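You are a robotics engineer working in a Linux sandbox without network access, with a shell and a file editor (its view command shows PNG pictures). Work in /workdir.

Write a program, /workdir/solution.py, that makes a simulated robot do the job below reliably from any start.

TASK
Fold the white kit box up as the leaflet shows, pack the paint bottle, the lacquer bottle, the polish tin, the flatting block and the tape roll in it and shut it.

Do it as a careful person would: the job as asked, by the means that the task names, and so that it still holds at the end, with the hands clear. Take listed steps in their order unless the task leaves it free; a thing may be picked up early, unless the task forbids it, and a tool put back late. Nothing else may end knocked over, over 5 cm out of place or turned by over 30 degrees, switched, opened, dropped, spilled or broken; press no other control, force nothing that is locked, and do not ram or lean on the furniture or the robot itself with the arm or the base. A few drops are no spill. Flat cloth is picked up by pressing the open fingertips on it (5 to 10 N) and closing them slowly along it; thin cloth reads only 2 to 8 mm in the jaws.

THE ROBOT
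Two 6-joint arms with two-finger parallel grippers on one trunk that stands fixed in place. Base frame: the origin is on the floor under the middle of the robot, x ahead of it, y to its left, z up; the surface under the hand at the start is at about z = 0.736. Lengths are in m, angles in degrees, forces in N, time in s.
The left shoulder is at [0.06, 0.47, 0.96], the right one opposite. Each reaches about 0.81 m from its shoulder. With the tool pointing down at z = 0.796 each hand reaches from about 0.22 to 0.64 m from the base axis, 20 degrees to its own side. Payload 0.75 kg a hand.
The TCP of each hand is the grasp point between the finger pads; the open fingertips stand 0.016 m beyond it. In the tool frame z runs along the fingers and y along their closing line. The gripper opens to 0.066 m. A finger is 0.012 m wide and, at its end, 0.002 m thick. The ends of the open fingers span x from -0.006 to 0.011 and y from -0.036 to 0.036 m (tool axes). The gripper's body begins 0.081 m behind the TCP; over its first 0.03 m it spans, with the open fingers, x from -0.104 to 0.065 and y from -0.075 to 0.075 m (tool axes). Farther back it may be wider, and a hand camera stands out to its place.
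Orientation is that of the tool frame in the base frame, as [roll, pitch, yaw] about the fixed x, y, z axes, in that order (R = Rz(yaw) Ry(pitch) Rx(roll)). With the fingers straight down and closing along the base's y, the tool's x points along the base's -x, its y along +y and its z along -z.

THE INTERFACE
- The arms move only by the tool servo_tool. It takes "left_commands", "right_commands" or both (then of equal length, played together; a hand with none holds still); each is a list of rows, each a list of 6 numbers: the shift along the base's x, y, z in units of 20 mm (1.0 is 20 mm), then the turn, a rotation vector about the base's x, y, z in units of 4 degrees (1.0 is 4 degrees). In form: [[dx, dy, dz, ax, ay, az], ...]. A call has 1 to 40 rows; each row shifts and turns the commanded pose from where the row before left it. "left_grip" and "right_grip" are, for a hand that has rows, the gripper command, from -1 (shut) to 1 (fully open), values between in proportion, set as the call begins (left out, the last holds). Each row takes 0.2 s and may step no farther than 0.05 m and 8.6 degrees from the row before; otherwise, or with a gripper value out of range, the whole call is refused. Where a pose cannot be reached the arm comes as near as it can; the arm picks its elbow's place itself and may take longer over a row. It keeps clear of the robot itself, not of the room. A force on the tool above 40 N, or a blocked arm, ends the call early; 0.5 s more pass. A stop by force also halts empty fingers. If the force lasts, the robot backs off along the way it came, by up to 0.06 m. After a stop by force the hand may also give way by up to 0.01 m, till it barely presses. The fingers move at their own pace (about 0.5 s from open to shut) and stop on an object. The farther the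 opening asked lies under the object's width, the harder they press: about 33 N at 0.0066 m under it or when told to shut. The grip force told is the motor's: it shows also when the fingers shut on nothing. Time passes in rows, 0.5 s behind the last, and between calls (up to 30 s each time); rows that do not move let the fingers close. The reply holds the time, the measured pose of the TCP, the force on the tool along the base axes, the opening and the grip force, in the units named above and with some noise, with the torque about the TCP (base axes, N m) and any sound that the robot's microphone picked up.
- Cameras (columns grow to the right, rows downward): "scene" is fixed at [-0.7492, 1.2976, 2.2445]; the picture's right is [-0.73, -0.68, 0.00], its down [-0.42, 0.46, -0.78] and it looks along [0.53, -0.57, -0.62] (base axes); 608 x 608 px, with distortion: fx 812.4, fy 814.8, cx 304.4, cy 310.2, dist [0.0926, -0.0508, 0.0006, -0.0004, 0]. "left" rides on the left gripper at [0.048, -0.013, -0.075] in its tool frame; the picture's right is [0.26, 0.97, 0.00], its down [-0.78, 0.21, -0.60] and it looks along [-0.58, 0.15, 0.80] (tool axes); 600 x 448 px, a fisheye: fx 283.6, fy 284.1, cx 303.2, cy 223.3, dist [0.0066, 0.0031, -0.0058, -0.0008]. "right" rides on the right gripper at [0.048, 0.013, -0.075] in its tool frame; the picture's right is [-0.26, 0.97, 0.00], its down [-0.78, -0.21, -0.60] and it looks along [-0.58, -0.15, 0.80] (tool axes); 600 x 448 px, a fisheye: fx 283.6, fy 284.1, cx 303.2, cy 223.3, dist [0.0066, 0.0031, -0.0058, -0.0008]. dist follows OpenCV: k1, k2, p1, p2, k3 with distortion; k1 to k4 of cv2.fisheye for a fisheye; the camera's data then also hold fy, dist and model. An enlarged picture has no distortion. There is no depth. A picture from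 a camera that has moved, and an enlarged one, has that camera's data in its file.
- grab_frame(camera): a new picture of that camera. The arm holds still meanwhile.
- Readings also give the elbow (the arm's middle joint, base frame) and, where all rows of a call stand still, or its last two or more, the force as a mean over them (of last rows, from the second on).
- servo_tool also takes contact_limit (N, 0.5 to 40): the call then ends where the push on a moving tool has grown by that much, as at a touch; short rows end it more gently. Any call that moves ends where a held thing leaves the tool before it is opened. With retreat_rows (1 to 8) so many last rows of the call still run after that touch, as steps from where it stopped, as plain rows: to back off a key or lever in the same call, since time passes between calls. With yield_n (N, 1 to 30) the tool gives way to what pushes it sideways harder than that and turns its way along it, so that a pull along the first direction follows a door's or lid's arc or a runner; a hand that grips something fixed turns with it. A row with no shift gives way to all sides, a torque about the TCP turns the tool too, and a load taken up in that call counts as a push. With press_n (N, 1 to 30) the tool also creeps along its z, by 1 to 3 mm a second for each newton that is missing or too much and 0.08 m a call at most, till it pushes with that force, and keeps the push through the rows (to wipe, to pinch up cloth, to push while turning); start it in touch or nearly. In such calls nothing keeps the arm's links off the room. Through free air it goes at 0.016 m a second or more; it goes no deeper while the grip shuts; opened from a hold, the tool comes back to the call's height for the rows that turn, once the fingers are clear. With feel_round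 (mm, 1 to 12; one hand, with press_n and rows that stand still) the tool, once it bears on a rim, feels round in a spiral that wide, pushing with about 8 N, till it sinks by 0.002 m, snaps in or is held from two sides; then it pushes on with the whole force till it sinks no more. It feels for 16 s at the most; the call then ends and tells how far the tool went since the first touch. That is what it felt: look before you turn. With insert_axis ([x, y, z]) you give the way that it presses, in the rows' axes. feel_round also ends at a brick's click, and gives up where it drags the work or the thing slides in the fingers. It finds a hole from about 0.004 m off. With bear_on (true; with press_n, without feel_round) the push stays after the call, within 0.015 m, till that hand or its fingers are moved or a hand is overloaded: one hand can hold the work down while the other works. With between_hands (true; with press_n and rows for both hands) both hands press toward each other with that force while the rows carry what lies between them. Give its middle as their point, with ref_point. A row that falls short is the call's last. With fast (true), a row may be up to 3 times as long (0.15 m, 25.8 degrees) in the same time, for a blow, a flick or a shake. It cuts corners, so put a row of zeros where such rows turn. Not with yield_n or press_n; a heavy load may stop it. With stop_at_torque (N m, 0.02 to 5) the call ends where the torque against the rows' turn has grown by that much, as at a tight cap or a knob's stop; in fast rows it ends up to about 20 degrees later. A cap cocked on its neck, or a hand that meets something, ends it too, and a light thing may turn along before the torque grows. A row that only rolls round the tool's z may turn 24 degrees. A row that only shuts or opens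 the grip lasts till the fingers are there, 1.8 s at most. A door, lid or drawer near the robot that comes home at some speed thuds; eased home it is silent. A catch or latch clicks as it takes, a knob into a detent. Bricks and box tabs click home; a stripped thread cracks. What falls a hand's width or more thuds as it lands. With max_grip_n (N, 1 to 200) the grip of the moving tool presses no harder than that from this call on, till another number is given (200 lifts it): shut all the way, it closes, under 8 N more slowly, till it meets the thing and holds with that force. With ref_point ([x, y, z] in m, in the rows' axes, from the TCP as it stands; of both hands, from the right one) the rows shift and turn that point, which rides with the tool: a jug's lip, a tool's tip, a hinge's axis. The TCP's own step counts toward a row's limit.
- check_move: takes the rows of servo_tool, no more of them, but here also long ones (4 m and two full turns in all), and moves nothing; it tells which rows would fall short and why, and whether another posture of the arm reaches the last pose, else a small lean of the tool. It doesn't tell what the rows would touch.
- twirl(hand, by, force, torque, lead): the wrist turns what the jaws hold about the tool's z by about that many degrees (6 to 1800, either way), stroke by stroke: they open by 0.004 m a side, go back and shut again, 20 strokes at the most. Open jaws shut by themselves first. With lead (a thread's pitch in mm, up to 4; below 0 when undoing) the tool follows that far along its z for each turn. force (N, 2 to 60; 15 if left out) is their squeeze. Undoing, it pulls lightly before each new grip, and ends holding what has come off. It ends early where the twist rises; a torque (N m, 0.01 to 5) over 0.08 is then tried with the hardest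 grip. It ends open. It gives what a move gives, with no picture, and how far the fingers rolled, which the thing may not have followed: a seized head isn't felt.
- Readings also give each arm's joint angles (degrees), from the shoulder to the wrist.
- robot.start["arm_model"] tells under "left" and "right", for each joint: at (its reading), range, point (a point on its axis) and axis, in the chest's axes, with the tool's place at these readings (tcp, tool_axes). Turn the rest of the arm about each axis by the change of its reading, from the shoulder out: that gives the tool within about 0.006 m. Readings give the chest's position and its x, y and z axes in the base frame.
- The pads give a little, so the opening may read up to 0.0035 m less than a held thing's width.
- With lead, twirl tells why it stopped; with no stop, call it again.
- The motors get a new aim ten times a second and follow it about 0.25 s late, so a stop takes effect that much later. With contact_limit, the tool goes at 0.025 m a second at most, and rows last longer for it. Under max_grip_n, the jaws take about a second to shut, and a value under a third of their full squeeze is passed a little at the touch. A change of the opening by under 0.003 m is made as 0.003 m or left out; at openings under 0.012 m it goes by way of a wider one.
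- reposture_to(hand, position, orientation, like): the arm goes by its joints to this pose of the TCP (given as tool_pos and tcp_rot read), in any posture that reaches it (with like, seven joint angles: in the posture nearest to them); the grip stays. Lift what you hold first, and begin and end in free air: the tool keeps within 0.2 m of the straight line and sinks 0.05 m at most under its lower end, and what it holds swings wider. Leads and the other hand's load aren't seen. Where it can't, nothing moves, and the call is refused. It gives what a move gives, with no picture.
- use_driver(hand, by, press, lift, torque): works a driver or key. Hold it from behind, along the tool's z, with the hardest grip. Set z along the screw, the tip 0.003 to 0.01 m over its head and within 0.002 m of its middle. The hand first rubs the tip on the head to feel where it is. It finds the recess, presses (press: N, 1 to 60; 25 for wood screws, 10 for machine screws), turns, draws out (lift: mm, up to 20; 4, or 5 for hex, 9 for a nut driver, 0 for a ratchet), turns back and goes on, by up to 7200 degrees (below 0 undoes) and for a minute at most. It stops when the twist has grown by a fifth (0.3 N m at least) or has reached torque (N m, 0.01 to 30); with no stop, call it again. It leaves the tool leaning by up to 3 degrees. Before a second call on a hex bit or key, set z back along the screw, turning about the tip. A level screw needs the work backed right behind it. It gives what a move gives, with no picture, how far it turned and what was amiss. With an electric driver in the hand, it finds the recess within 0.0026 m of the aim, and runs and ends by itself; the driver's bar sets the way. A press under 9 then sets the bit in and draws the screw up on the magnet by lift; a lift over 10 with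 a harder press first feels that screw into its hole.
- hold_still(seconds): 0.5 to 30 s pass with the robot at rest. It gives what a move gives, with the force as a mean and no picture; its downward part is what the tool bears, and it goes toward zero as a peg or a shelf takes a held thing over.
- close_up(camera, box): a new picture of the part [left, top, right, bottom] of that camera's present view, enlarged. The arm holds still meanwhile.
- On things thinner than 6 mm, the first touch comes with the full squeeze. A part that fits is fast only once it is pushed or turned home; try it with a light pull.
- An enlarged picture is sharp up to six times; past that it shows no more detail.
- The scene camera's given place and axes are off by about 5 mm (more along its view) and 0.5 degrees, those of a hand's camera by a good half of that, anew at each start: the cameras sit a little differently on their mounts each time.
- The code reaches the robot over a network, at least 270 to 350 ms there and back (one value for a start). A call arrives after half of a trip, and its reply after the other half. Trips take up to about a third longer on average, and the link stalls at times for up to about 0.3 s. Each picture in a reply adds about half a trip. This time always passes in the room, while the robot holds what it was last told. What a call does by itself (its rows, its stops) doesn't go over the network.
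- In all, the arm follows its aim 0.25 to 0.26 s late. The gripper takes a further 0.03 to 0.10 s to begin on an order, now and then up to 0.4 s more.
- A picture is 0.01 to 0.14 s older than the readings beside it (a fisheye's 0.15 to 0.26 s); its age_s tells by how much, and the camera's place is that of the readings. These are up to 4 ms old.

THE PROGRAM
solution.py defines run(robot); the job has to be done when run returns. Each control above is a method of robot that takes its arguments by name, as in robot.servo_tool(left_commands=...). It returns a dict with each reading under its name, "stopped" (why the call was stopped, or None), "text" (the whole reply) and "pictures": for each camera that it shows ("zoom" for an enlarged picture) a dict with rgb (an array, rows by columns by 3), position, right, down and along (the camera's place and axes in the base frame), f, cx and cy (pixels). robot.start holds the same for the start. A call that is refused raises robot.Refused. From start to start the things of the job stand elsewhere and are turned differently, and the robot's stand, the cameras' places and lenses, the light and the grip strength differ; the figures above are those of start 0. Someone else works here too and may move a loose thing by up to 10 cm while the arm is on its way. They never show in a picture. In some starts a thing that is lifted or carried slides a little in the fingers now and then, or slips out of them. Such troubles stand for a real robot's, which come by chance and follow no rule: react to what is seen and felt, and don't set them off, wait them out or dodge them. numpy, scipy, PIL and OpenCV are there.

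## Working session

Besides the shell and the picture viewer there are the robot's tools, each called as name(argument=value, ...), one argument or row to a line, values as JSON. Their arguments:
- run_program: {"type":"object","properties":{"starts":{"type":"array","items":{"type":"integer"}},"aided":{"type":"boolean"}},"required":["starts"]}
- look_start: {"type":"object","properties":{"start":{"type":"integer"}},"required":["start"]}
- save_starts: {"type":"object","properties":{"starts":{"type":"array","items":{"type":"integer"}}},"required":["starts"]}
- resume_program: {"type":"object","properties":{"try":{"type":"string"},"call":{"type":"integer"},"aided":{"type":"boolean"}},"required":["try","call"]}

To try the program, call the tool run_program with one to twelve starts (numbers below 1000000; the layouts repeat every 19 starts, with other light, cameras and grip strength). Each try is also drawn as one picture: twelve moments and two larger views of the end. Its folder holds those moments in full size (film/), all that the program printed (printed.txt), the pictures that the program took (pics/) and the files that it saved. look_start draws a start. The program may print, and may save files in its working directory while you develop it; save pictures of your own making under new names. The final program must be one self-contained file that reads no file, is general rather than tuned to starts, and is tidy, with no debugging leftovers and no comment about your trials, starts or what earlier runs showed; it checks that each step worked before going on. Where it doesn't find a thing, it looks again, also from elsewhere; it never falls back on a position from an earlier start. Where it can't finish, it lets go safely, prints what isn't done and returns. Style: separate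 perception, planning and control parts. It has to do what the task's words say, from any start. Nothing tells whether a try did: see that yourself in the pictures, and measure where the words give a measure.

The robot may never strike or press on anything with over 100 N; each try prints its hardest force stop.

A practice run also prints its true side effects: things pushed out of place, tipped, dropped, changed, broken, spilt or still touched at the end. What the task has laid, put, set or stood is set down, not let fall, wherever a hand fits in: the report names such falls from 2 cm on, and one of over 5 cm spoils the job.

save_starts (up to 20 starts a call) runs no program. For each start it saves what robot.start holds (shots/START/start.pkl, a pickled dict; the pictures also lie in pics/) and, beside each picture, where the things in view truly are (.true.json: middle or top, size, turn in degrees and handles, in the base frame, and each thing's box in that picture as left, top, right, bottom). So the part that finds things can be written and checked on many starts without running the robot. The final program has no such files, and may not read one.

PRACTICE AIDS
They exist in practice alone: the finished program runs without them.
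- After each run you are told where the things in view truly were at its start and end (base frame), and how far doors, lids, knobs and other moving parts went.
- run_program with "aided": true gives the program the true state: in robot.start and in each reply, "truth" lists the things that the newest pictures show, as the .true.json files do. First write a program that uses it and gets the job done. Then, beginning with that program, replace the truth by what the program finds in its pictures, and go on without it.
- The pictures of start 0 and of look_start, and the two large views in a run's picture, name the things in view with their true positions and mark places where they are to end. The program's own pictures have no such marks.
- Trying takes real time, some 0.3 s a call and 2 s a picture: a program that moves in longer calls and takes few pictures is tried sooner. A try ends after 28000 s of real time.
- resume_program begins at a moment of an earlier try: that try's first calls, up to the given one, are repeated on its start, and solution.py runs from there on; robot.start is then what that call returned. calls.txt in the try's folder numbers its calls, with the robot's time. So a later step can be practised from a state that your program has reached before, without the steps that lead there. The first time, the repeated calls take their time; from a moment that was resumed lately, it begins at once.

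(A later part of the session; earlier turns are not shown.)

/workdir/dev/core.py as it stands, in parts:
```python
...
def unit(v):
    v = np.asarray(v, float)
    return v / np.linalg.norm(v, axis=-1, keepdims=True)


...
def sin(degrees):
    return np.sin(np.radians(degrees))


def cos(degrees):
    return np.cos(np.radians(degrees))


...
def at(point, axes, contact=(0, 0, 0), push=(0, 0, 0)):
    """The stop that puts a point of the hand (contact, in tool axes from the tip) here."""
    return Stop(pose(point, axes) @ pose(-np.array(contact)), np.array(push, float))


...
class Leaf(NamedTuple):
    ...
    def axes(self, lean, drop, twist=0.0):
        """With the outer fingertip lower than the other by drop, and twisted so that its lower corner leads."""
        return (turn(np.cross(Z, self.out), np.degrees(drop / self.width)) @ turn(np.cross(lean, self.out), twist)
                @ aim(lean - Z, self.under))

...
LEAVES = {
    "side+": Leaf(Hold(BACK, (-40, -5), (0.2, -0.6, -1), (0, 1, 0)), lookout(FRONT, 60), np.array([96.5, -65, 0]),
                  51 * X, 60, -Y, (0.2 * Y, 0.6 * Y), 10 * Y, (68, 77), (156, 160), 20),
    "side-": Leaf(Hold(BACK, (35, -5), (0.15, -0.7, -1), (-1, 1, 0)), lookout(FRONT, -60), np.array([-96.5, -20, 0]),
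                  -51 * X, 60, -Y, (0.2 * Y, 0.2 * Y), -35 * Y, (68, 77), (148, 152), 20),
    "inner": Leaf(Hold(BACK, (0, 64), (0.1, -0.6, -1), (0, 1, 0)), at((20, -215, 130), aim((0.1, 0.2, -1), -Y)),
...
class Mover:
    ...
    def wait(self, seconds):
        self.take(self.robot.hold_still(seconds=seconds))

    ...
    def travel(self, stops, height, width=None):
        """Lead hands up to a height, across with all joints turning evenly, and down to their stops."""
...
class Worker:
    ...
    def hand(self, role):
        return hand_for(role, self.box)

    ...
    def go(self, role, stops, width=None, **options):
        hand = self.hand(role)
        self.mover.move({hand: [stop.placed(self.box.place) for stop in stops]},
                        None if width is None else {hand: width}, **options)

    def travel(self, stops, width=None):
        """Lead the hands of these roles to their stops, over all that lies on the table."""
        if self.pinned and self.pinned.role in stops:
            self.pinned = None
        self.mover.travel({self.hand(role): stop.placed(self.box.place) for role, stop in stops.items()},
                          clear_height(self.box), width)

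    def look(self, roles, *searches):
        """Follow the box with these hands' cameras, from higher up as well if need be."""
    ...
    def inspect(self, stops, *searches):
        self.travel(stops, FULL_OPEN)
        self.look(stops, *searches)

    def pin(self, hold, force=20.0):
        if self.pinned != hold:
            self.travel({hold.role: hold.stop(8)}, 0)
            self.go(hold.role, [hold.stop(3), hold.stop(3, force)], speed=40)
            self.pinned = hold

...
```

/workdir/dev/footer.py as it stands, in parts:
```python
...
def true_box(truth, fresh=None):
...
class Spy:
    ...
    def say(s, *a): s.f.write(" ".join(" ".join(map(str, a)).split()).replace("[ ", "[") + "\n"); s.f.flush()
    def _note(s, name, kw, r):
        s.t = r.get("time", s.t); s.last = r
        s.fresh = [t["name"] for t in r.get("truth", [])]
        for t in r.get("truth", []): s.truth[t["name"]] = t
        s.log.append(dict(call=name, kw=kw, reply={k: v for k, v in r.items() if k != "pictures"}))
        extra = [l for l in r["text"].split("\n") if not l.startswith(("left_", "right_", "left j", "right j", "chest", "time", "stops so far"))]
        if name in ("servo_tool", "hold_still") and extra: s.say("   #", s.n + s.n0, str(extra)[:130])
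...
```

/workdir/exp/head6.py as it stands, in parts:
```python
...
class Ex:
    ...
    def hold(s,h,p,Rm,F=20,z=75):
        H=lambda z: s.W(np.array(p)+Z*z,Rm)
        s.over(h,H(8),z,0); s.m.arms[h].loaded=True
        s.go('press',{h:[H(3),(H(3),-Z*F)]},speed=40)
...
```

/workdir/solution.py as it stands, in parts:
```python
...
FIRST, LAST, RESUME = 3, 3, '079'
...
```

```bash
cd /workdir && cat exp/p5.py && cat dev/footer.py && cat dev/mk.sh && python3 dev/sum.py 079 | cut -c1-220 | head -70
```

```text
def experiment(job, d):
    name = {12: "wing-", 3: "side+", 11: "wing+", 4: "side-"}[FIRST]; leaf = LEAVES[name]; role = 1 - leaf.hold.role; hand = job.hand(role)
    job.inspect({role: leaf.lookout}); job.pin(leaf.hold._replace(point=(-40, -50))); job.look([role]); arm = job.mover.arms[hand]
    for y, lean, force, drop, twist in VARIANTS:
        leaf = leaf._replace(hinge=np.array([96.5 - 2 * (y < -83), y, 0]))
        length, outward = np.linalg.norm(leaf.out), unit(leaf.out)
        stop = partial(leaf.stop, leaf.axes(lean * Y, drop, twist))
        jam = -force * outward; res = []
        def note():
            f = true_box(d.truth)["folds"]
            res.extend(["%.1f/%.0f z%.0f g%.1f" % (f[name], f["front ear+"], job.where(role)[2], d.last[hand + "_grip_force"]), "F%.0f" % np.linalg.norm(arm.force), "|"])
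        job.travel({role: stop(length + 11, 6)}, leaf.width)
        job.go(role, [stop(length + 7, -1.5), stop(length + 7, -1.5, -3 * Z), stop(length, -1.5, jam - 5 * Z)], speed=30); note()
        for a in (4, 7, 10, 13, 17, 21, 26, 33, 42):
            push = jam * cos(a) + Z * (2 - force * sin(a)) + min(3, 0.2 * a) * (Z * cos(a) - outward * sin(a))
            ear = min(1.1 * a, 25); h = max(-83 - y, 0) * sin(ear)
            job.go(role, [stop(length * cos(a) - h * sin(a) - 8 * min(1, a / 15) ** 0.5, length * sin(a) + h * cos(a) - 1.5, push, shift=Y * max(-83 - y, 0) * (1 - cos(ear)))], speed=30); note()
            if d.last[hand + "_grip_force"] < 1: break
        d.say("TRY", y, lean, force, drop, twist, ":", *res, np.round(true_box(d.truth)["spot"]))
        job.go(role, [stop(length + 12, length * 0.8)])
        job.inspect({role: leaf.lookout})
        if true_box(d.truth)["folds"][name] > 1: break
VARIANTS = [(-65, 0.2, 8, 6.5, 4), (-65, 0.1, 8, 5, 4), (-65, 0.03, 8, 4, 1), (-65, 0.2, 8, 5, 30), (-116, 0.2, 8, 6.5, 12), (-116, 0.2, 8, 6.5, 12)]


# ---------------------------------------------------------------- dev only
import pickle, sys, time, glob, traceback, copy
np.set_printoptions(precision=1, suppress=True, linewidth=200)
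SHORT = {"side": "s", "front ear": "fe", "back ear": "be", "wing": "w"}
def short(n): return SHORT[n[:-1]] + n[-1] if n[-1] in "+-" else n
def true_box(truth, fresh=None):
    b = truth.get("white kit box")
    if not b: return None
    side = 1 if abs(wrap(b["yaw"])) < 90 else -1
    names = {"front": "front wall", "rim": "wall top", "inner": "inner wall", "back": "back wall", "lid": "lid", "flap": "lid flap"}
    for sign, word in zip("+-", ("right", "left")[::side]):
        names |= {"side" + sign: word + " side", "front ear" + sign: word + " front ear", "back ear" + sign: word + " back ear", "wing" + sign: word + " lid wing"}
    folds = {n: truth["white kit box " + t]["now"] for n, t in names.items() if "white kit box " + t in truth}
    stale = {n for n, t in names.items() if fresh is not None and "white kit box " + t not in fresh}
    if fresh and "white kit box lid" in fresh and "back" in stale:
        p = (np.array(truth["white kit box lid"]["pivot"]) - b["centre"]) * 1e3
        folds["back"] = float(np.degrees(np.arctan2(p[2], p[1] * cos(b["yaw"]) - p[0] * sin(b["yaw"]) - 86.5))); stale.discard("back")
    return dict(spot=[b["centre"][0] * 1e3, b["centre"][1] * 1e3, wrap(b["yaw"], 180)], height=b["centre"][2] * 1e3, side=side, folds=folds, tilt=b["tilt"], stale=stale)
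class Spy:
    def __init__(s, robot):
        s._r = robot; s.start = robot.start; s.Refused = robot.Refused; s.log = []; s.truth = {}; s.f = open("log.txt", "w"); s.n = 0; s.n0 = 0; s.t = 0; s.shown = {}
        s._note("start", {}, robot.start)
    def say(s, *a): s.f.write(" ".join(" ".join(map(str, a)).split()).replace("[ ", "[") + "\n"); s.f.flush()
    def _note(s, name, kw, r):
        s.t = r.get("time", s.t); s.last = r
        s.fresh = [t["name"] for t in r.get("truth", [])]
        for t in r.get("truth", []): s.truth[t["name"]] = t
        s.log.append(dict(call=name, kw=kw, reply={k: v for k, v in r.items() if k != "pictures"}))
        extra = [l for l in r["text"].split("\n") if not l.startswith(("left_", "right_", "left j", "right j", "chest", "time", "stops so far"))]
        if name in ("servo_tool", "hold_still") and extra: s.say("   #", s.n + s.n0, str(extra)[:130])
    def __getattr__(s, name):
        def call(**kw):
            r = getattr(s._r, name)(**kw); s.n += 1; s._note(name, kw, r); return r
        return call
    def changes(s):
        b = true_box(s.truth, s.fresh)
        if not b: return ""
        now = {short(n): a for n, a in b["folds"].items() if n not in b["stale"]} | {"box": np.r_[b["spot"], b["tilt"]]}
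        now |= {n.split()[0]: np.r_[np.array(s.truth[n]["centre"]) * 1e3, s.truth[n]["yaw"], s.truth[n]["tilt"]] for n in KINDS if n in s.truth}
        out = []
        for n, a in now.items():
            if np.abs(a - s.shown.get(n, 0)).max() > 1.5: s.shown[n] = a; out.append("%s=%s" % (n, np.round(a).astype(int)))
        return " ".join(out)
import os
if RESUME: RESUME = RESUME + "_" + os.path.basename(os.getcwd()).split("_")[1]
def dump_box(b): return b and (b.spot.copy(), b.height, b.side, dict(b.folds))
def dump_view(v): return dict(hand=v.hand, q=v.q, place=v.place, n=v.n, picture=v.picture)
def run(robot):
    d = Spy(robot); job = Job(d); m = job.mover; sc = job.scene; looks = []; states = []
    def tag(): 
        f = sys._getframe(2); out = []
        while f:
            if f.f_code.co_name in ("attempt", "run"): break
            if f.f_code.co_name not in ("go", "move", "<lambda>") and f.f_code.co_name not in out: out.append(f.f_code.co_name)
            f = f.f_back
        return "/".join(out[:2][::-1])
    def move(ways=None, widths=None, **k):
        try: Mover.move(m, ways, widths, **k)
        finally:
            B = job.box.place if job.box else np.eye(4); o = ""
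            for h in HANDS if "press_tabs" in tag() or "tuck" in tag() else sorted(set(ways or {}) | set(widths or {})):
                a = m.arms[h]; o += " %s%s e%s F%s w%.0f" % (h[0], apply(inverse(B), a.tip[:3, 3]).round().astype(int), (B[:3, :3].T @ gap(a.goal.tip, a.tip)[0]).round().astype(int), a.force.round().astype(int), a.width)
            d.say(d.n + d.n0, tag(), o, "|", d.changes())
    def view(hand):
        v = Mover.view(m, hand); v.n = d.n; v.picture = {k: x for k, x in d.last["pictures"][hand].items() if k != "rgb"}; return v
    m.move, m.view = move, view
    fits = []
    def fit(*a, f=fit_box): r = f(*a); fits.append(r[1]); return r
    globals()["fit_box"] = fit
    globals()["print"] = lambda *a, p=print: (d.say("PRINT", *a), p(*a))
    def see_box(views, searches):
        before = dump_box(sc.box); fits.clear(); t = time.process_time(); ok = Scene.see_box(sc, views, searches); b = true_box(d.truth, d.fresh)
        names = sorted({n for c in searches for n in c[0]})
        d.say("  LOOK", [v.n for v in views], "ok" if ok else "BAD", "fit", np.round(np.array(fits[1::2]) * 100).astype(int), sc.box.spot, "d%s" % (sc.box.spot - b["spot"]) if b else "",
              *("%s=%.0f" % (short(n), sc.box.folds[n]) + ("(%.0f%s)" % (b["folds"].get(n, -99), "?" * (n in b["stale"])) if b else "") for n in names), "%.1fs" % (time.process_time() - t))
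        looks.append(dict(kind="box", views=[dump_view(v) for v in views], before=before, after=dump_box(sc.box), searches=searches, truth=b, ok=ok)); return ok
    def see_item(name, views, reach=None):
        before = sc.items.get(name); ok = Scene.see_item(sc, name, views, reach); i = sc.items.get(name); t = d.truth.get(name)
        d.say("  ITEM", name, views[0].n, "ok" if ok else "BAD", *((i.point, round(i.yaw), "%.2f" % i.score) if ok else ()), *(("d", i.point[:2] - np.array(t["centre"][:2]) * 1e3, round(wrap(i.yaw - t["yaw"], KINDS[name].period or .1))) if ok and t else ()))
        looks.append(dict(kind=name, views=[dump_view(v) for v in views], before=before and tuple(before), after=i and tuple(i), box=dump_box(sc.box), reach=reach, truth=t, ok=ok)); return ok
    sc.see_box, sc.see_item = see_box, see_item
    if LAST < 50:
        def attempt(title, step):
            try: step(); return True
            except Trouble as e: print(title, e); return False
        job.attempt = attempt
    KEEP = ("command", "lead", "planned", "doubt")
    if RESUME:
        st = [x for x in pickle.load(open("/workdir/runs/%s/states.pkl" % RESUME, "rb")) if x["k"] == FIRST][-1]
        sc.box = Box(*st["box"]); sc.items = {n: Item(*i) for n, i in st["items"].items()}; sc.calibration.errors = st["errors"]
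        sc.table = Table.__new__(Table); sc.table.__dict__ = st["table"]; job.pinned = st["pinned"] and Hold(*st["pinned"]); d.n0 = st["n"]; d.truth = st["truth"] | d.truth
        for h in HANDS:
            for k in KEEP: setattr(m.arms[h], k, st[h][k])
            m.arms[h].goal = Stop(*st[h]["goal"])
        if "left_tool_pos" not in robot.start: [m.arms[h].read(st["reply"]) for h in HANDS]
    try:
        steps = job.steps()
        if "experiment" in globals(): steps[FIRST] = ("experiment", lambda: experiment(job, d))
        for k in range(FIRST, len(steps) + 1):
            if sc.table: states.append(copy.deepcopy(dict(k=k, n=d.n + d.n0, box=dump_box(sc.box), items={n: tuple(i) for n, i in sc.items.items()}, errors=sc.calibration.errors, pinned=job.pinned and tuple(job.pinned), truth=d.truth,
                reply=[l["reply"] for l in d.log if "left_tool_pos" in l["reply"]][-1], **{h: {x: getattr(m.arms[h], x) for x in KEEP} | {"goal": tuple(m.arms[h].goal)} for h in HANDS})) | dict(table=sc.table.__dict__))
            if k > LAST or k == len(steps): break
            d.say("==", k, steps[k][0], "call", d.n + d.n0, "t=%.0f" % d.t)
            if not job.attempt(*steps[k]): print("FAILED", k, steps[k][0]); break
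        if LAST > 50:
            with suppress(Trouble): job.withdraw()
        d.say("== END t=%.0f" % d.t)
    except Exception: d.say(traceback.format_exc()); print("CRASH", traceback.format_exc()[-400:])
    finally:
        for n, x in (("log", d.log), ("looks", looks), ("states", states)): pickle.dump(x, open(n + ".pkl", "wb"))
_spy_init = Spy.__init__
def _init(s, robot):
    _spy_init(s, robot)
    if RESUME and "left_tool_pos" not in robot.start:
        s.start = [x for x in pickle.load(open("/workdir/runs/%s/states.pkl" % RESUME, "rb")) if x["k"] == FIRST][-1]["reply"]; s.log.append(dict(call="x", kw={}, reply=s.start))
Spy.__init__ = _init
#!/bin/bash
# mk.sh            -> final solution.py ;  mk.sh FIRST LAST [RUN_to_resume] -> dev build with logging (prints the call to resume from)
cd /workdir; cat src/[a-y]*.py > dev/core.py; cp dev/core.py solution.py
if [ -n "$1" ]; then (echo; echo "FIRST, LAST, RESUME = $1, $2, '$3'"; cat dev/footer.py $4) >> solution.py; fi
[ -n "$3" ] && python3 -c "
import pickle,glob
for r in sorted(glob.glob('/workdir/runs/$3_*')): print(r[14:],'call',[x['n'] for x in pickle.load(open(r+'/states.pkl','rb')) if x['k']==$1])"
python3 -m py_compile solution.py
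079_start32 t= 1133 pries {} | s+=80 s-=83 fe+=90 fe-=89 be+=90 be-=88 | w+=98 w-=96 flap=51 back=20 | back=87 lid=92 flap=88 | pinch 1 press 4
  [17] ITEM paint bottle 365 BAD
  [17] ITEM paint bottle 368 BAD
079_start33 t= 1492 pries {'11': 11, '12': 12, '3': 6, '4': 5} | s+=84 s-=83 fe+=90 fe-=90 be+=90 be-=89 | w+=? w-=? flap=? back=? | back=? lid=? flap=? | pinch 1 press 4
  [3] fold side+: the finger slips off the edge
  [4] # 220 ["right hand out of reach, approached as far as the arm can: row 8 (row 8: the arm would meet the robot'
  [4] # 221 ["right hand out of reach, approached as far as the arm can: row 3 (row 3: the arm would meet the robot'
  [4] # 229 ["right hand out of reach, approached as far as the arm can: row 1 (row 1: the arm would meet the robot'
  [4] # 232 ["right hand out of reach, approached as far as the arm can: row 7 (row 7: the arm would meet the robot'
  [4] fold side-: the finger slips off the edge
  [9] lock the front wall: stopped in row 2 (right hand): the held thing left the tool; the commanded pose is now the measured one
  [11] fold wing+: the finger slips off the edge
  [11] fold wing+: the finger slips off the edge
  [11] fold wing+: the finger slips off the edge
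  [12] # 585 ["left hand out of reach, approached as far as the arm can: row 7 (row 7: the arm would meet the robot's
  [12] # 597 ["left hand out of reach, approached as far as the arm can: row 8 (row 8: the arm would meet the robot's
  [12] # 598 ["left hand out of reach, approached as far as the arm can: row 3 (row 3: the arm would meet the robot's
  [12] # 605 ["left hand out of reach, approached as far as the arm can: row 2 (row 2: the arm would meet the robot's
079_start35 t= 1057 pries {'11': 2, '3': 2, '4': 2} | s+=82 s-=82 fe+=90 fe-=90 be+=88 be-=89 | w+=94 w-=96 flap=52 back=21 | back=87 lid=92 flap=87 | pinch 3 press 4
  [4] # 103 ["right hand out of reach, approached as far as the arm can: row 8 (row 8: the arm would meet the robot'
079_start36 t= 817 pries {'3': 3, '4': 4} | s+=? s-=? fe+=? fe-=? be+=? be-=? | w+=? w-=? flap=? back=? | back=? lid=? flap=? | pinch 0 press 0
  [2] lay the blank out: the blank doesn't slide
  [4] fold side-: the finger slips off the edge
  [7] fold back ear-: it springs back too far
  [7] fold back ear-: it springs back too far
  [7] fold back ear-: it springs back too far
  [7] fold back ear-: it springs back too far
  [7] FAILED 7 fold back ear-
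079_start37 t= 746 pries {} | s+=82 s-=83 fe+=90 fe-=90 be+=89 be-=88 | w+=? w-=? flap=? back=? | back=? lid=? flap=? | pinch 2 press 0
  [2] lay the blank out: the blank doesn't slide
  [2] lay the blank out: the blank doesn't slide
  [9] lock the front wall: stopped in row 2 (right hand): the held thing left the tool; the commanded pose is now the measured one
  [9] lock the front wall: stopped in row 2 (right hand): the held thing left the tool; the commanded pose is now the measured one
  [9] lock the front wall: the inner wall isn't in the fingers
  [9] lock the front wall: the inner wall isn't in the fingers
  [9] FAILED 9 lock the front wall
079_start38 t= 1078 pries {'12': 2, '4': 2} | s+=82 s-=82 fe+=90 fe-=90 be+=88 be-=89 | w+=95 w-=94 flap=53 back=20 | back=87 lid=92 flap=88 | pinch 7 press 4
  [12] # 263 ["left hand out of reach, approached as far as the arm can: row 9 (row 9: the arm would meet the robot's
079_start39 t= 1350 pries {'11': 2, '12': 10, '13': 2, '3': 2} | s+=80 s-=81 fe+=89 fe-=89 be+=89 be-=88 | w+=97 w-=97 flap=53 back=18 | back=22 lid=-2 flap=53 | pinch 3 press 10
  [12] fold wing-: the finger slips off the edge
  [12] fold wing-: the finger slips off the edge
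  [12] fold wing-: the finger slips off the edge
  [18] # 550 ['left hand out of reach, approached as far as the arm can: row 3 (row 3: joint 2 at its end (1 is at th
  [18] # 553 ['left hand out of reach, approached as far as the arm can: row 6 (row 6: joint 2 at its end (1 is at th
  [18] ITEM flatting block 555 BAD
  [18] pack the flatting block: the flatting block isn't seen where it was set down
  [18] ITEM flatting block 562 BAD
  [18] pack the flatting block: the flatting block isn't in the fingers
  [18] pack the flatting block: the flatting block isn't in the fingers
  [18] pack the flatting block: the flatting block isn't in the fingers
  [18] FAILED 18 pack the flatting block
079_start42 t= 855 pries {'3': 2, '4': 8} | s+=? s-=? fe+=? fe-=? be+=? be-=? | w+=? w-=? flap=? back=? | back=? lid=? flap=? | pinch 0 press 0
  [4] fold side-: the finger slips off the edge
  [4] fold side-: the finger slips off the edge
  [7] fold back ear-: it springs back too far
  [7] fold back ear-: it springs back too far
  [7] fold back ear-: it springs back too far
  [7] fold back ear-: it springs back too far
  [7] FAILED 7 fold back ear-
079_start45 t= 1179 pries {'12': 2} | s+=82 s-=80 fe+=91 fe-=89 be+=89 be-=88 | w+=96 w-=94 flap=44 back=17 | back=88 lid=93 flap=87 | pinch 5 press 4
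  [12] # 245 ["right hand out of reach, approached as far as the arm can: row 9 (row 9: the arm would meet the robot'
  [17] ITEM paint bottle 377 BAD
  [17] pack the paint bottle: the paint bottle isn't seen where it was set down
  [20] ITEM paint bottle 432 BAD
  [21] shut the lid: stopped in row 12 (left hand): the force on the tool passed its limit at 40 N (the readings are from after the
079_start46 t= 1228 pries {'11': 11, '12': 12, '3': 4, '4': 3} | s+=82 s-=82 fe+=90 fe-=90 be+=88 be-=87 | w+=? w-=? flap=? back=? | back=? lid=? flap=? | pinch 3 press 2
  [3] fold side+: the finger slips off the edge
  [11] fold wing+: the finger slips off the edge
  [11] fold wing+: the finger slips off the edge
  [11] fold wing+: the finger slips off the edge
```

```bash
cd /workdir && cat src/c2_pack.py src/b4_scene.py && cat dev/pries.py
```

```text
# ============================================================== planning: room on the table, and packing

# Where each thing goes: across the tray, and from its middle toward the robot's left.
BERTHS = {"polish tin": (45, -33), "lacquer bottle": (-12, -30), "paint bottle": (-58, -30),
          "flatting block": (42, 30), "tape roll": (-35, 39)}
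GRIP_HEIGHT = 6.0
ITEM_GRIP = 15.0  # N
HOVER, CLOSE = pose(-75 * Z), pose(-32 * Z)  # from a grip to where the hand looks at the thing
TRAY_LOOKOUT = at((0, -105, 170), aim((0.1, 0.3, -1), -Y))


def work_spot(table, box, x, y, near_leaf):
    """A spot for the box near this one: well on the table, with room for a finger beyond its far edge, and
    such that the finger which pries the near leaf doesn't catch on the table's edge instead."""
    def cost(spot):
        place = box.changed(spot - box.spot).place
        middles = apply(place, [-110 * Y, 0 * Y, 200 * Y])
        ledge = table.beyond_edge(apply(place, LEAVES[near_leaf].hinge + LEAVES[near_leaf].out))
        return (max(70 - table.room_at(middles).min(), 35 - table.room_at(middles + 147 * X).min(), 0)
                + max(17 - abs(ledge - 5), 0) + 0.1 * abs(spot[0] - x))
    return min(grid(np.arange(380, 446, 2.5), [box.side * y], [0]), key=cost)


def swept_ground(blank, spot):
    """Points that the blank passes on its way to the spot, and that the fingers need around it there."""
    area = grid(np.arange(-180, 181, 12), np.arange(-240, 361, 12), [0])
    card = np.vstack([area[panel_at(area) >= 0], EDGE_POINT[::4]])
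    fingers = area[(np.abs(area[:, 1]) < 150) | (np.abs(area[:, 0] - 20) < 50)]
    boxes = [blank.changed((spot - blank.spot) * share) for share in np.linspace(0, 1, 12)]
    return KDTree(np.vstack([apply(b.place, card) for b in boxes] + [apply(boxes[-1].place, fingers)])[:, :2])


def outline(name, item):
    """Points around a thing's top."""
    kind, around_it = KINDS[name], np.arange(0, 360, 10)
    points = np.c_[cos(around_it), sin(around_it)]
    if kind.period:
        points /= np.abs(points).max(axis=1, keepdims=True)
    points = np.c_[points * (kind.length / 2, kind.width / 2), np.full(len(points), kind.height)]
    return apply(pose(item.point, turn(Z, item.yaw)), points)


def is_packed(name, item, box):
    """Whether it lies in the tray, clear of where the wings and the flap go."""
    x, y, _ = apply(inverse(box.place), outline(name, item)).T
    return np.abs(x).max() < 81 and y.min() > -71 and y.max() < 82


def nearer_hand(point):
    return HANDS[int(point[1] < 0)]


def spare_places(name, scene, needed):
    """Free places near a thing, in easy reach and off the ground that is needed."""
    item = scene.items[name]
    cells = scene.table.cells[::2, ::2].reshape(-1, 2)
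    reach = np.linalg.norm(cells - SHOULDER[nearer_hand(item.point)][:2], axis=1)
    cells = cells[(reach < 540) & (cells[:, 0] > 300) & (scene.table.room_at(cells) > 45)]
    lack = np.maximum(70 - needed.query(cells)[0], 0) + np.maximum(75 - scene.table.room_at(cells), 0) / 2
    for other in scene.items.keys() - {name}:
        lack += np.maximum(95 - np.linalg.norm(cells - scene.items[other].point[:2], axis=1), 0)
    best = cells[np.argmin(lack * 30 + np.linalg.norm(cells - item.point[:2], axis=1))]
    return [Item(scene.ground_under(best), item.yaw + by, 0) for by in range(-180, 180, 45)]


def berth(name, box):
    x, y = BERTHS[name]
    return [Item(apply(box.place, (x, 3 + y * box.side, CARD / 2)), box.spot[2] + yaw, 0) for yaw in (90, -90)]


def hand_room(tip, width, points):
    """The least distance from the points to the wedge that the fingers fill, to their rail and to the bracket."""
    x, y, z = apply(inverse(tip), points).T
    parts = ((np.abs(x) - 6 + 0.3 * z, np.abs(y) - width / 2 - 2.3 + 0.37 * z, z),
             (np.abs(x) - 35, np.abs(y) - 85, z + 82), (np.abs(x + 28) - 100, np.abs(y) - 35, z + 82))
    return np.max(parts, axis=1).min()


class Transfer(NamedTuple):
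    hand: str
    width: float  # the opening with which the hand comes down
    way: list  # tip poses from the grip to the release
    place: Item


def carry_points(start, end, box, obstacles):
    """A low way for a thing's underside, round the far side of a raised lid and just over all else."""
    x, y, _ = apply(inverse(box.place), start)
    corners = [start, end]
    if box.folds["back"] > 8 and y > 150:
        corners[1:1] = apply(box.place, [(165, 360, 0), (165, 140, 0)] if x < 150 and y > 300 else [(165, 140, 0)])
    points = np.vstack([np.linspace(a, b, int(np.linalg.norm(b - a) / 25) + 2)[:-1] for a, b in zip(corners, corners[1:])] + [end])
    near = np.linalg.norm(points[:, None, :2] - obstacles[:, :2], axis=-1) < 66
    points[:, 2] = np.maximum(np.where(near, obstacles[:, 2], 0).max(axis=1), box.height + 8) + 14
    return points


def plan_transfer(name, scene, places):
    """The most upright grip with which a thing can be picked up, carried and set down at one of the places."""
    item, kind, box = scene.items[name], KINDS[name], scene.box
    hand = nearer_hand(item.point)
    obstacles = np.vstack([box.carry(EDGE_PANEL, EDGE_POINT)] + [outline(n, i) for n, i in scene.items.items() if n != name])
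    points = carry_points(item.point, places[0].point, box, obstacles)
    widths = [min(kind.width + spare, FULL_OPEN) for spare in (24, 16, 10)]

    def hardship(tip, width):
        corners = apply(tip, HAND_CORNERS)
        over_clutter = (scene.table.room_at(corners[corners[:, 0] > 560]) == 0).any()
        return (strain(hand, tip) + strain(hand, tip @ HOVER) + 8 * over_clutter
                + 2 * max(2 - hand_room(tip, width, obstacles), 0))

    options = []
    for heading, lean in grid(np.arange(0, 360, 180 if kind.period else 20), around(45, 5 if kind.period else 7.5)):
        grip = pose((kind.hold, 0, GRIP_HEIGHT + 5 * abs(sin(lean))), turn(Z, heading) @ turn(Y, lean) @ aim(-Z, X))
        pick = pose(item.point, turn(Z, item.yaw)) @ grip
        width = next((w for w in widths if hand_room(pick, w, obstacles) > 2), widths[-1])
        at_pick = hardship(pick, width)
        for place in places if at_pick < 40 else []:
            hard = at_pick + hardship(pose(place.point, turn(Z, place.yaw)) @ grip, kind.width + 8)
            short = wrap(place.yaw - item.yaw)
            options += [(hard * 20 + abs(lean) + abs(by) / 12 - width, by, width, grip, place)
                        for by in (short, short - np.copysign(360, short))]
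    best, best_cost = None, np.inf
    for cost, by, width, grip, place in sorted(options, key=lambda option: option[0]):
        if cost > best_cost:
            break
        shares = np.linspace(0, 1, (len(points) - 1) * (int(abs(by) / 25 / (len(points) - 1)) + 1) + 1)
        track = np.stack([np.interp(shares, np.linspace(0, 1, len(points)), column) for column in points.T], axis=1)
        way = [pose(point, turn(Z, item.yaw + by * share)) @ grip
               for point, share in zip([item.point, *track, place.point], [0, *shares, 1])]
        on_way = way_strain(hand, way) + max(-min(hand_room(tip, kind.width, obstacles) for tip in way[1:-1:2]), 0)
        if cost + on_way * 20 < best_cost:
            best, best_cost = Transfer(hand, width, way, place), cost + on_way * 20
    return best
# ============================================================== perception: what is known so far

class Scene:
    """The arms' errors, the box, the things to pack and the table, as last seen."""

    def __init__(self):
        self.calibration = Calibration()
        self.box = None
        self.items = {}
        self.table = None

    def see_blank(self, view):
        """Find the flat blank in this picture and refine the calibration by it."""
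        calibration = self.calibration
        view.place = calibration.camera(view)
        for blank in self.blank_guesses(view):
            camera, spread, fit = fit_camera(view, blank)
            if fit > 0.7:
                moved = calibration.count(view.hand) > 3 and np.linalg.norm((blank.spot - self.box.spot)[:2]) > 20
                if self.box is None or moved:
                    calibration.blanks.append(blank)
                calibration.add(view, blank, camera, spread)
                self.box = calibration.blanks[-1]
                return

    def blank_guesses(self, view):
        if self.box is not None:
            yield search_spot([view], self.box, 50, 8, 7)
        for blank in [self.box] if self.box else [Box((440, 0, 0), ROUGH_TABLE_HEIGHT, side) for side in (1, -1)]:
            yield search_spot([view], search_spot([view], blank, 260, 64, 16), 20, 6, 6)

    def see_box(self, views, searches):
        """Follow the box, trying each list of folds in turn. False if the pictures don't bear the result out."""
        loose = sorted({name for choices in searches for name in choices[0]}
                       | {name for name in ("side+", "side-") if self.box.folds[name] > 45})
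        best, best_fit = None, 0.0
        for reach, swing, band in ((10, 3, 2.5), (40, 10, 6), (130, 30, 10)):
            box = search_spot(views, self.box, reach, swing, band)
            box = fit_box(views, search_spot(views, box, band, band / 2, 2), loose)[0]
            for choices in searches:
                box = search_folds(views, box, choices)
            box, fit = fit_box(views, box, loose)
            if fit > best_fit:
                best, best_fit = box, fit
            if fit > 0.7:
                break
        if best_fit > 0.55:
            self.box = best
        return best_fit > 0.55

    def see_item(self, name, views, reach=None):
        """Find a thing within reach of where it was, or anywhere in the pictures."""
        found = []
        for view in views:
            middle = view.eye if reach is None else self.items[name].point
            found.append(find_item(view, KINDS[name], self.ground_under(middle), reach or 400, self.box))
        item = max(found, key=lambda i: i.score)
        if item.score < (0.5 if reach is None else 0.33):
            return False
        self.items[name] = item._replace(point=self.ground_under(item.point))
        return True

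    def ground_under(self, point):
        """The point of the table, or of card that lies on it, under this one."""
        low = np.r_[point[:2], self.box.height + 4]
        return low - Z * (4 - CARD / 2 if self.box.depth(low, low[None] - Z)[0] < 6 else 4 + CARD / 2)


"""pries.py RUN.. : per pry: tip error at the jam, then angle/grip force at each stop"""
import sys,glob,re,pickle,numpy as np
N=int(sys.argv.pop(1)[1:]) if sys.argv[1][0]=='-' else 2
NM={'3':'s+','4':'s-','11':'w+','12':'w-','13':'flap'}
for a in sys.argv[1:]:
  for r in sorted(glob.glob(f'/workdir/runs/{a}*')):
    L=[l for l in open(r+'/log.txt').read().split('\n') if not l.startswith('#')]; log=[l for l in pickle.load(open(r+'/log.pkl','rb')) if l['call']!='x']; n0=int(L[0].split('call ')[1].split()[0]) if L[0].startswith('==') else 0
    out={}; i=0
    while i<len(L):
        l=L[i]
        if l.startswith('=='): k=l.split()[1]
        if re.match(r'\d+ \w+/pry ',l) and k in NM:
            h={'l':'left','r':'right'}[l.split()[2][0]]; e=re.search(r'e\[(.*?)\]',l).group(1).replace(' ',','); s='e'+e; ang='0'
            for j in range(5):
                if not re.match(r'\d+ \w+/pry ',L[i+j]): break
                m=re.search(' '+re.escape(NM[k])+r'=(-?\d+)',L[i+j].split('|')[-1]); ang=m.group(1) if m else ang
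                g=log[int(L[i+j].split()[0])-n0]['reply'][h+'_grip_force']; s+=' %s/%.1f'%(ang,g)
                if j and g<1: break
            out.setdefault(k,[]).append(s)
            while re.match(r'\d+ \w+/pry ',L[i+1]): i+=1
        i+=1
    for k,v in out.items(): print(r[23:],NM[k],len(v),' | '.join(v[:N]))
```

```bash
cd /workdir && cat > exp/p6.py <<'EOF'
def experiment(job, d):
    name = {12: "wing-", 3: "side+", 11: "wing+", 4: "side-"}[FIRST]; leaf = LEAVES[name]; role = 1 - leaf.hold.role; hand = job.hand(role)
    job.inspect({role: leaf.lookout}); job.pin(leaf.hold._replace(point=(-40, -50))); job.look([role]); arm = job.mover.arms[hand]
    for lean, force, drop, twist in VARIANTS:
        length, outward = np.linalg.norm(leaf.out), unit(leaf.out)
        stop = partial(leaf.stop, leaf.axes(lean * Y, drop, twist))
        jam = -force * outward; res = []
        def note():
            f = true_box(d.truth)["folds"]
            res.extend(["%.1f/%.1f" % (f[name], d.last[hand + "_grip_force"])])
            return f[name]
        job.travel({role: stop(length + 11, 6)}, leaf.width)
        job.go(role, [stop(length + 7, -1.5), stop(length + 7, -1.5, -3 * Z), stop(length, -1.5, jam - 5 * Z)], speed=30); note()
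        for a in (3, 5, 7, 9, 11, 13, 15, 17, 19, 21):
            push = jam * cos(a) + Z * (2 - force * sin(a)) + min(3, 0.2 * a) * (Z * cos(a) - outward * sin(a))
            job.go(role, [stop(length * cos(a) - 4 * min(1, a / 15) ** 0.5, length * sin(a) - 1.5, push)], speed=30); now = note()
            if d.last[hand + "_grip_force"] < 0.7 or now > 11: break
        d.say("TRY", lean, force, drop, twist, ":", *res, np.round(true_box(d.truth)["spot"]))
        job.go(role, [stop(length + 12, length * 0.3)])
        job.inspect({role: leaf.lookout})
        if true_box(d.truth)["folds"][name] > 1: break
VARIANTS = [(0.2, 4, 6.5, 12), (0.03, 4, 4, 1), (0.001, 4, 4, 0), (0.001, 4, 6.5, 0), (0.001, 4, 10, 0), (0.001, 4, 4, 6), (0.001, 4, 4, -6), (0.001, 4, 6.5, 15), (0.001, 4, 6.5, -15),
            (0.03, 4, 4, 6), (0.06, 4, 4, 1), (0.2, 4, 4, 0), (0.2, 4, 3, 1), (0.5, 4, 4, 2), (0.5, 4, 4, 6), (0.001, 4, 3, 0)]
EOF
dev/mk.sh 3 3 079 exp/p6.py | grep -E "33|46"
```

```text
079_start33 call [122]
079_start46 call [70]
```

resume_program(
  try="079_start33",
  call=122,
  aided=true,
)

```text
start 33: the program ran to its end; ended at 500 s after 165 calls; force stops 0; side effects: kit box is still touched; picture: runs/082_start33/film.png
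truly, at the start (base frame, m): white kit box middle [0.466, -0.007, 0.747], turned 3.0 degrees; paint bottle middle [0.321, -0.262, 0.757], turned 102.0 degrees; white kit box inside top [0.466, -0.005, 0.749], turned 3.0 degrees; lacquer bottle middle [0.519, -0.316, 0.757], turned 152.0 degrees; polish tin middle [0.425, -0.308, 0.756], turned -71.0 degrees; flatting block middle [0.542, 0.494, 0.756], turned -17.0 degrees; tape roll middle [0.327, 0.301, 0.755], turned -45.0 degrees; white kit box left front ear middle [0.35, -0.125, 0.747], turned to -0.0 degrees (shut 90.0, open 0.0); white kit box left back ear middle [0.339, 0.099, 0.747], turned to 0.0 degrees (shut 90.0, open 0.0); white kit box left lid wing middle [0.344, 0.21, 0.747], turned to 0.0 degrees (shut 90.0, open 0.0); white kit box inner wall middle [0.475, -0.176, 0.747], turned to -0.0 degrees (shut 90.0, open 0.0); white kit box wall top middle [0.473, -0.148, 0.747], turned to -0.0 degrees (shut 90.0, open 0.0); white kit box front wall middle [0.472, -0.119, 0.747], turned to -0.0 degrees (shut 90.0, open 0.0); white kit box back wall middle [0.461, 0.105, 0.747], turned to -0.0 degrees (shut 90.0, open 0.0); white kit box lid middle [0.455, 0.212, 0.747], turned to 0.0 degrees (shut 90.0, open 0.0); white kit box left side middle [0.344, -0.013, 0.747], turned to 0.0 degrees (shut 90.0, open 0.0)
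truly, at the end (base frame, m): white kit box middle [0.392, -0.055, 0.747], turned -1.0 degrees; paint bottle middle [0.318, -0.351, 0.757], turned 102.0 degrees; white kit box inside top [0.392, -0.053, 0.749], turned -1.0 degrees; lacquer bottle middle [0.519, -0.316, 0.757], turned 152.0 degrees; polish tin middle [0.429, -0.37, 0.756], turned -72.0 degrees; flatting block middle [0.542, 0.494, 0.756], turned -17.0 degrees; tape roll middle [0.341, 0.403, 0.755], turned -45.0 degrees; white kit box front wall middle [0.39, -0.167, 0.747], turned to 0.0 degrees (shut 90.0, open 0.0); white kit box left side middle [0.27, -0.053, 0.747], turned to 0.0 degrees (shut 90.0, open 0.0); white kit box left front ear middle [0.268, -0.165, 0.747], turned to 0.0 degrees (shut 90.0, open 0.0); white kit box wall top middle [0.39, -0.196, 0.747], turned to 0.1 degrees (shut 90.0, open 0.0); white kit box inner wall middle [0.389, -0.224, 0.747], turned to -0.0 degrees (shut 90.0, open 0.0); white kit box back wall middle [0.393, 0.058, 0.747], turned to 0.0 degrees (shut 90.0, open 0.0); white kit box right front ear middle [0.512, -0.169, 0.747], turned to 0.0 degrees (shut 90.0, open 0.0); white kit box right side middle [0.514, -0.056, 0.747], turned to 0.0 degrees (shut 90.0, open 0.0); white kit box left back ear middle [0.271, 0.059, 0.747], turned to 0.0 degrees (shut 90.0, open 0.0)
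truly, parts that move: white kit box left front ear turns from 90 (shut) to 0 (open) degrees: -0 at the start, -0 to -0 on the way, 0 at the end; white kit box left back ear turns from 90 (shut) to 0 (open) degrees: 0 at the start, 0 to 0 on the way, 0 at the end; white kit box left lid wing turns from 90 (shut) to 0 (open) degrees: 0 at the start, 0 to 0 on the way, 0 at the end; white kit box inner wall turns from 90 (shut) to 0 (open) degrees: -0 at the start, -0 to -0 on the way, -0 at the end; white kit box wall top turns from 90 (shut) to 0 (open) degrees: -0 at the start, -0 to 0.1 on the way, 0.1 at the end; white kit box front wall turns from 90 (shut) to 0 (open) degrees: -0 at the start, -0 to -0 on the way, 0 at the end; white kit box back wall turns from 90 (shut) to 0 (open) degrees: -0 at the start, -0 to -0 on the way, 0 at the end; white kit box lid turns from 90 (shut) to 0 (open) degrees: 0 at the start, 0 to 0 on the way, 0 at the end
```

```bash
cd /workdir && grep -hE "TRY|PRINT|Trace|Error" runs/082_start33/log.txt
```

```text
TRY 0.2 4 6.5 12 : -0.0/3.2 4.3/3.0 5.5/3.1 7.4/3.7 -0.0/0.1 [393. -54. 0.]
TRY 0.03 4 4 1 : 0.0/3.7 6.6/3.2 6.9/4.0 8.9/4.1 9.9/3.2 0.1/0.1 [393. -54. 0.]
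TRY 0.001 4 4 0 : 0.1/2.2 2.3/3.9 6.2/4.2 6.2/3.3 8.3/2.5 -0.0/0.1 [393. -54. 0.]
TRY 0.001 4 6.5 0 : 0.0/2.8 5.0/3.2 6.8/2.5 8.3/4.0 -0.0/0.1 [393. -54. 0.]
TRY 0.001 4 10 0 : -0.0/0.1 -0.0/0.1 [393. -54. 0.]
TRY 0.001 4 4 6 : -0.0/4.6 5.9/3.6 7.1/4.2 8.3/3.8 10.0/3.7 0.0/0.0 [393. -54. 0.]
TRY 0.001 4 4 -6 : 0.0/3.9 5.0/2.4 7.6/3.1 9.7/4.3 10.6/4.4 0.1/0.1 [393. -54. 0.]
TRY 0.001 4 6.5 15 : 0.0/5.1 7.2/3.3 8.9/3.8 8.9/3.9 -0.0/0.1 [392. -54. -1.]
TRY 0.001 4 6.5 -15 : 0.0/5.8 5.6/4.2 7.8/3.9 -0.0/0.1 [392. -55. -1.]
TRY 0.03 4 4 6 : -0.0/2.8 4.9/3.1 5.1/3.0 9.3/4.0 10.3/3.3 0.0/0.1 [392. -55. -1.]
TRY 0.06 4 4 1 : -0.0/4.0 5.2/3.7 6.4/3.7 9.4/3.5 10.4/3.8 -0.0/0.1 [392. -55. -1.]
TRY 0.2 4 4 0 : -0.0/3.7 3.5/3.6 5.7/3.5 8.2/3.5 -0.0/0.0 [392. -55. -1.]
TRY 0.2 4 3 1 : 0.1/2.0 3.2/2.8 5.2/2.1 0.1/0.0 [392. -55. -1.]
TRY 0.5 4 4 2 : 0.1/3.3 3.3/2.6 5.6/2.6 0.3/0.0 [392. -55. -1.]
TRY 0.5 4 4 6 : 0.3/2.0 4.1/2.0 5.5/1.8 0.3/0.0 [392. -54. -1.]
TRY 0.001 4 3 0 : 0.4/2.7 2.9/3.3 6.1/3.4 10.0/4.4 11.0/3.9 13.9/3.9 [392. -55. -1.]
```

```bash
cd /workdir && grep -hE "TRY" runs/081_start33/log.txt runs/080_*/log.txt | cut -c1-330; python3 dev/pries.py -3 079_start33 079_start46 079_start39 079_start32 | cut -c1-260
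```

```text
TRY -65 0.2 8 6.5 4 : -0.0/0 z3 g5.6 F31 | 7.8/0 z9 g5.8 F32 | 10.0/0 z11 g6.2 F31 | 13.0/0 z14 g6.5 F32 | 0.1/0 z15 g0.2 F19 | [392. -55. -1.]
TRY -65 0.1 8 5 4 : 0.1/0 z1 g5.4 F31 | 8.6/0 z9 g5.6 F33 | 12.1/0 z12 g5.7 F32 | 0.2/0 z13 g0.1 F19 | [391. -56. -1.]
TRY -65 0.03 8 4 1 : 0.2/0 z1 g5.3 F21 | 8.3/0 z8 g5.9 F28 | 11.7/0 z11 g6.3 F34 | 15.3/0 z14 g6.3 F22 | 18.2/0 z16 g6.1 F31 | 23.4/0 z20 g5.4 F31 | 26.2/0 z23 g5.2 F28 | 8.4/0 z25 g0.0 F17 | [391. -56. -1.]
TRY 5 8 6.5 12 : 0.0 x117.4 z2.7 g4.6 [27 11 -1] | 0.0 x117.2 z2.7 g4.8 [27 11 -1] | 2.2 x117.7 z4.7 g2.2 [-4 -9 -3] | 6.0 x116.3 z8.1 g5.6 [29 10 -6] | 8.1 x115.6 z9.9 g5.2 [26 9 -6] | 11.3 x114.1 z13.0 g6.1 [29 9 -6] | 13.6 x113.1 z15.1 g5.6 [29 10 -6] | 0.2 x95.5 z15.2 g0.0 [16 11 -5] | [391. -56. -1.]
TRY 15 8 6.5 12 : 0.2 x119.7 z2.8 g4.7 [27 10 -1] | 0.1 x119.6 z2.5 g4.5 [8 -1 16] | 0.5 x119.9 z3.0 g2.6 [1 -6 -4] | 7.7 x118.6 z9.2 g4.9 [28 10 -5] | 10.4 x117.6 z11.6 g5.7 [29 10 -8] | 13.3 x116.3 z14.2 g5.6 [28 10 -7] | 0.1 x99.7 z15.3 g0.0 [14 10 -5] | [390. -57. -2.]
TRY 24 8 6.5 12 : 0.0 x118.7 z2.6 g5.1 [27 10 -2] | -0.0 x118.5 z2.0 g5.1 [10 0 23] | 2.8 x119.0 z4.8 g3.7 [-1 -8 -4] | 7.2 x118.0 z8.8 g5.7 [28 10 -4] | 10.3 x117.3 z11.3 g6.5 [28 9 -7] | 11.4 x117.1 z12.3 g5.4 [27 8 -7] | 0.1 x99.9 z14.8 g0.0 [14 10 -6] | [389. -57. -2.]
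TRY 24 8 4 12 : 0.1 x118.7 z1.5 g5.2 [26 11 -3] | -0.0 x118.2 z0.9 g5.2 [19 7 21] | 2.4 x118.8 z3.1 g3.9 [11 0 -5] | 8.0 x118.1 z8.0 g4.5 [26 11 -7] | 10.4 x117.1 z10.3 g5.3 [21 5 -7] | 13.2 x116.5 z12.6 g5.6 [27 10 -6] | 0.1 x99.1 z12.8 g0.1 [13 10 -5] | [388. -58. -3.]
33 s+ 6 e-3,-2,0 0/5.9 4/5.4 8/6.1 0/0.1 | e-2,-1,0 0/6.1 3/6.6 5/6.5 0/0.0 | e-2,-2,0 0/6.4 8/7.0 11/6.2 0/0.0
33 s- 5 e-13,2,9 0/0.0 0/0.1 | e15,-5,11 0/0.0 0/0.1 | e3,-4,0 0/5.5 0/0.1
33 w+ 11 e-2,1,0 0/6.2 7/6.7 10/7.0 0/0.1 | e-2,0,0 0/6.7 4/7.9 10/7.5 0/0.0 | e-2,2,0 0/6.3 6/6.9 12/7.1 0/0.0
33 w- 12 e12,1,34 0/0.1 0/0.1 | e-7,-1,36 0/0.1 0/0.1 | e10,1,47 0/0.1 0/0.0
46 s+ 4 e-2,-2,0 0/5.6 4/5.5 8/6.2 0/0.1 | e-2,-1,0 0/7.2 7/7.1 11/7.4 15/7.4 0/0.0 | e-1,0,0 0/6.3 6/6.6 11/7.7 3/0.1
46 s- 3 e3,-1,0 0/5.4 4/5.4 8/5.6 0/0.0 | e3,-1,0 0/5.7 2/6.2 1/0.1 | e3,-2,0 0/5.3 4/7.2 6/6.3 14/7.9 24/7.1
46 w+ 11 e-2,2,0 0/5.8 4/5.6 8/6.9 0/0.0 | e-2,1,0 0/6.8 7/7.1 11/7.2 0/0.1 | e-1,1,0 0/6.5 7/6.5 11/7.8 0/0.1
46 w- 12 e13,4,25 0/0.1 0/0.0 | e14,7,26 0/0.0 0/0.2 | e16,4,20 0/0.0 0/0.1
39 s+ 2 e-3,-1,0 0/5.8 3/5.7 3/5.1 14/6.8 0/0.1 | e-3,-2,0 0/6.7 5/7.5 9/6.9 17/7.7 24/6.9
39 s- 1 e4,-4,-4 0/4.7 6/4.8 9/6.0 21/5.8 31/5.5
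39 w+ 2 e-2,2,0 0/6.3 6/6.4 9/7.2 0/0.0 | e-3,1,0 0/7.1 6/7.5 10/7.9 18/7.9 5/0.1
39 w- 10 e2,0,0 0/4.7 0/7.2 6/7.1 14/6.9 0/0.0 | e2,2,0 0/7.0 0/7.9 5/7.7 10/8.2 0/0.1 | e2,2,-1 0/6.5 3/7.1 5/7.5 11/8.6 0/0.1
39 flap 2 e0,-2,0 0/5.0 2/6.7 5/6.8 11/7.3 13/0.0 | e-2,-2,-1 0/6.5 9/8.3 9/7.6 16/9.1 24/8.0
32 s+ 1 e-1,-1,0 0/6.0 3/6.4 8/7.6 14/7.2 22/6.8
32 s- 1 e3,-4,-3 0/5.8 6/5.4 9/5.7 16/5.9 25/5.3
32 w+ 1 e-2,2,-1 0/6.4 4/6.3 8/6.3 14/6.4 20/6.4
32 w- 1 e3,4,-4 0/5.5 7/6.8 11/7.1 18/7.3 27/7.6
32 flap 1 e-2,-2,0 0/4.5 4/7.4 4/6.8 13/8.2 20/7.7
```

```bash
cd /workdir && cat > exp/p7.py <<'EOF'
def experiment(job, d):
    name = {12: "wing-", 3: "side+", 11: "wing+", 4: "side-"}[FIRST]; leaf = LEAVES[name]; role = 1 - leaf.hold.role; hand = job.hand(role)
    job.inspect({role: leaf.lookout}); res = []
    def note(t=""):
        f = true_box(d.truth)["folds"]
        res.extend([t + "%.1f/%.1f" % (f[name], d.last[hand + "_grip_force"])])
        return f[name]
    # C: press by the crease
    for x in (85, 93):
        job.pin(leaf.hold._replace(point=(x, 20)), 25); job.look([role]); note("C%d:" % x)
    job.pin(leaf.hold._replace(point=(-40, -50))); job.look([role]); arm = job.mover.arms[hand]; note("pin:")
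    d.say("TRY", *res)
    length, outward = np.linalg.norm(leaf.out), unit(leaf.out)
    def stop(lean, twist, corner, out, up, push=(0, 0, 0), drop=5):
        axes = leaf.axes(lean * Y, drop, twist)
        low = -6 * np.sign(leaf.axes(0.2 * Y, drop)[2, 0])
        return at(leaf.hinge + outward * out + Z * up, axes, (low * corner, np.sign(axes[:, 1] @ outward) * leaf.width / 2, 0), push)
    def lifted(lean, twist, corner, a, force, under=0.0, over=4):
        push = -force * outward * cos(a) + Z * (2 - force * sin(a)) + min(3, 0.2 * a) * (Z * cos(a) - outward * sin(a))
        return stop(lean, twist, corner, length * cos(a) - over * min(1, a / 15) ** 0.5, length * sin(a) - 1.5 - under, push)
    # A: slow release
    for force in (6, 6):
        res = []; s = partial(stop, 0.2, 12, 1)
        job.travel({role: s(length + 11, 6)}, leaf.width)
        job.go(role, [s(length + 7, -1.5), s(length + 7, -1.5, -3 * Z), s(length, -1.5, -force * outward - 5 * Z)], speed=30); note()
        for a in (4, 7): job.go(role, [lifted(0.2, 12, 1, a, force)], speed=30); note()
        job.mover.wait(15); note("w")
        job.go(role, [s(length, 1.5, -force * outward)], speed=10); note("down")
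        for f in (4, 2, 0): job.go(role, [s(length, 1.5, -f * outward)], speed=10); note()
        for o in (2, 4, 10): job.go(role, [s(length + o, 1.5)], speed=10); note()
        d.say("TRY A", *res)
        job.inspect({role: leaf.lookout})
    # B: walk
    for force in (7, 7):
        res = []; s = partial(stop, 0.05, -10, -1)
        job.travel({role: s(length + 11, 6)}, leaf.width)
        job.go(role, [s(length + 7, -1), s(length + 7, -1, -3 * Z), s(length, -1, -force * outward - 5 * Z)], speed=30); note()
        for a in (3, 5): job.go(role, [lifted(0.05, -10, -1, a, force)], speed=30); note()
        for lean in (0.2, 0.4): job.go(role, [lifted(lean, -10, -1, 6, force)], speed=30); note("L")
        for twist in (0, 12): job.go(role, [lifted(0.4, twist, 1, 6, force, 4)], speed=30); note("T")
        for a in (10, 14, 18, 24, 32, 45):
            job.go(role, [lifted(0.4, 12, 1, a, force, 4)], speed=30); note()
            if d.last[hand + "_grip_force"] < 0.7: break
        d.say("TRY B", *res, np.round(true_box(d.truth)["spot"]))
        job.go(role, [stop(0.4, 12, 1, length + 12, length * 0.6)])
        job.inspect({role: leaf.lookout})
        if true_box(d.truth)["folds"][name] > 2: break
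EOF
dev/mk.sh 3 3 079 exp/p7.py | grep -E "33|46"
```

```text
079_start33 call [122]
079_start46 call [70]
```

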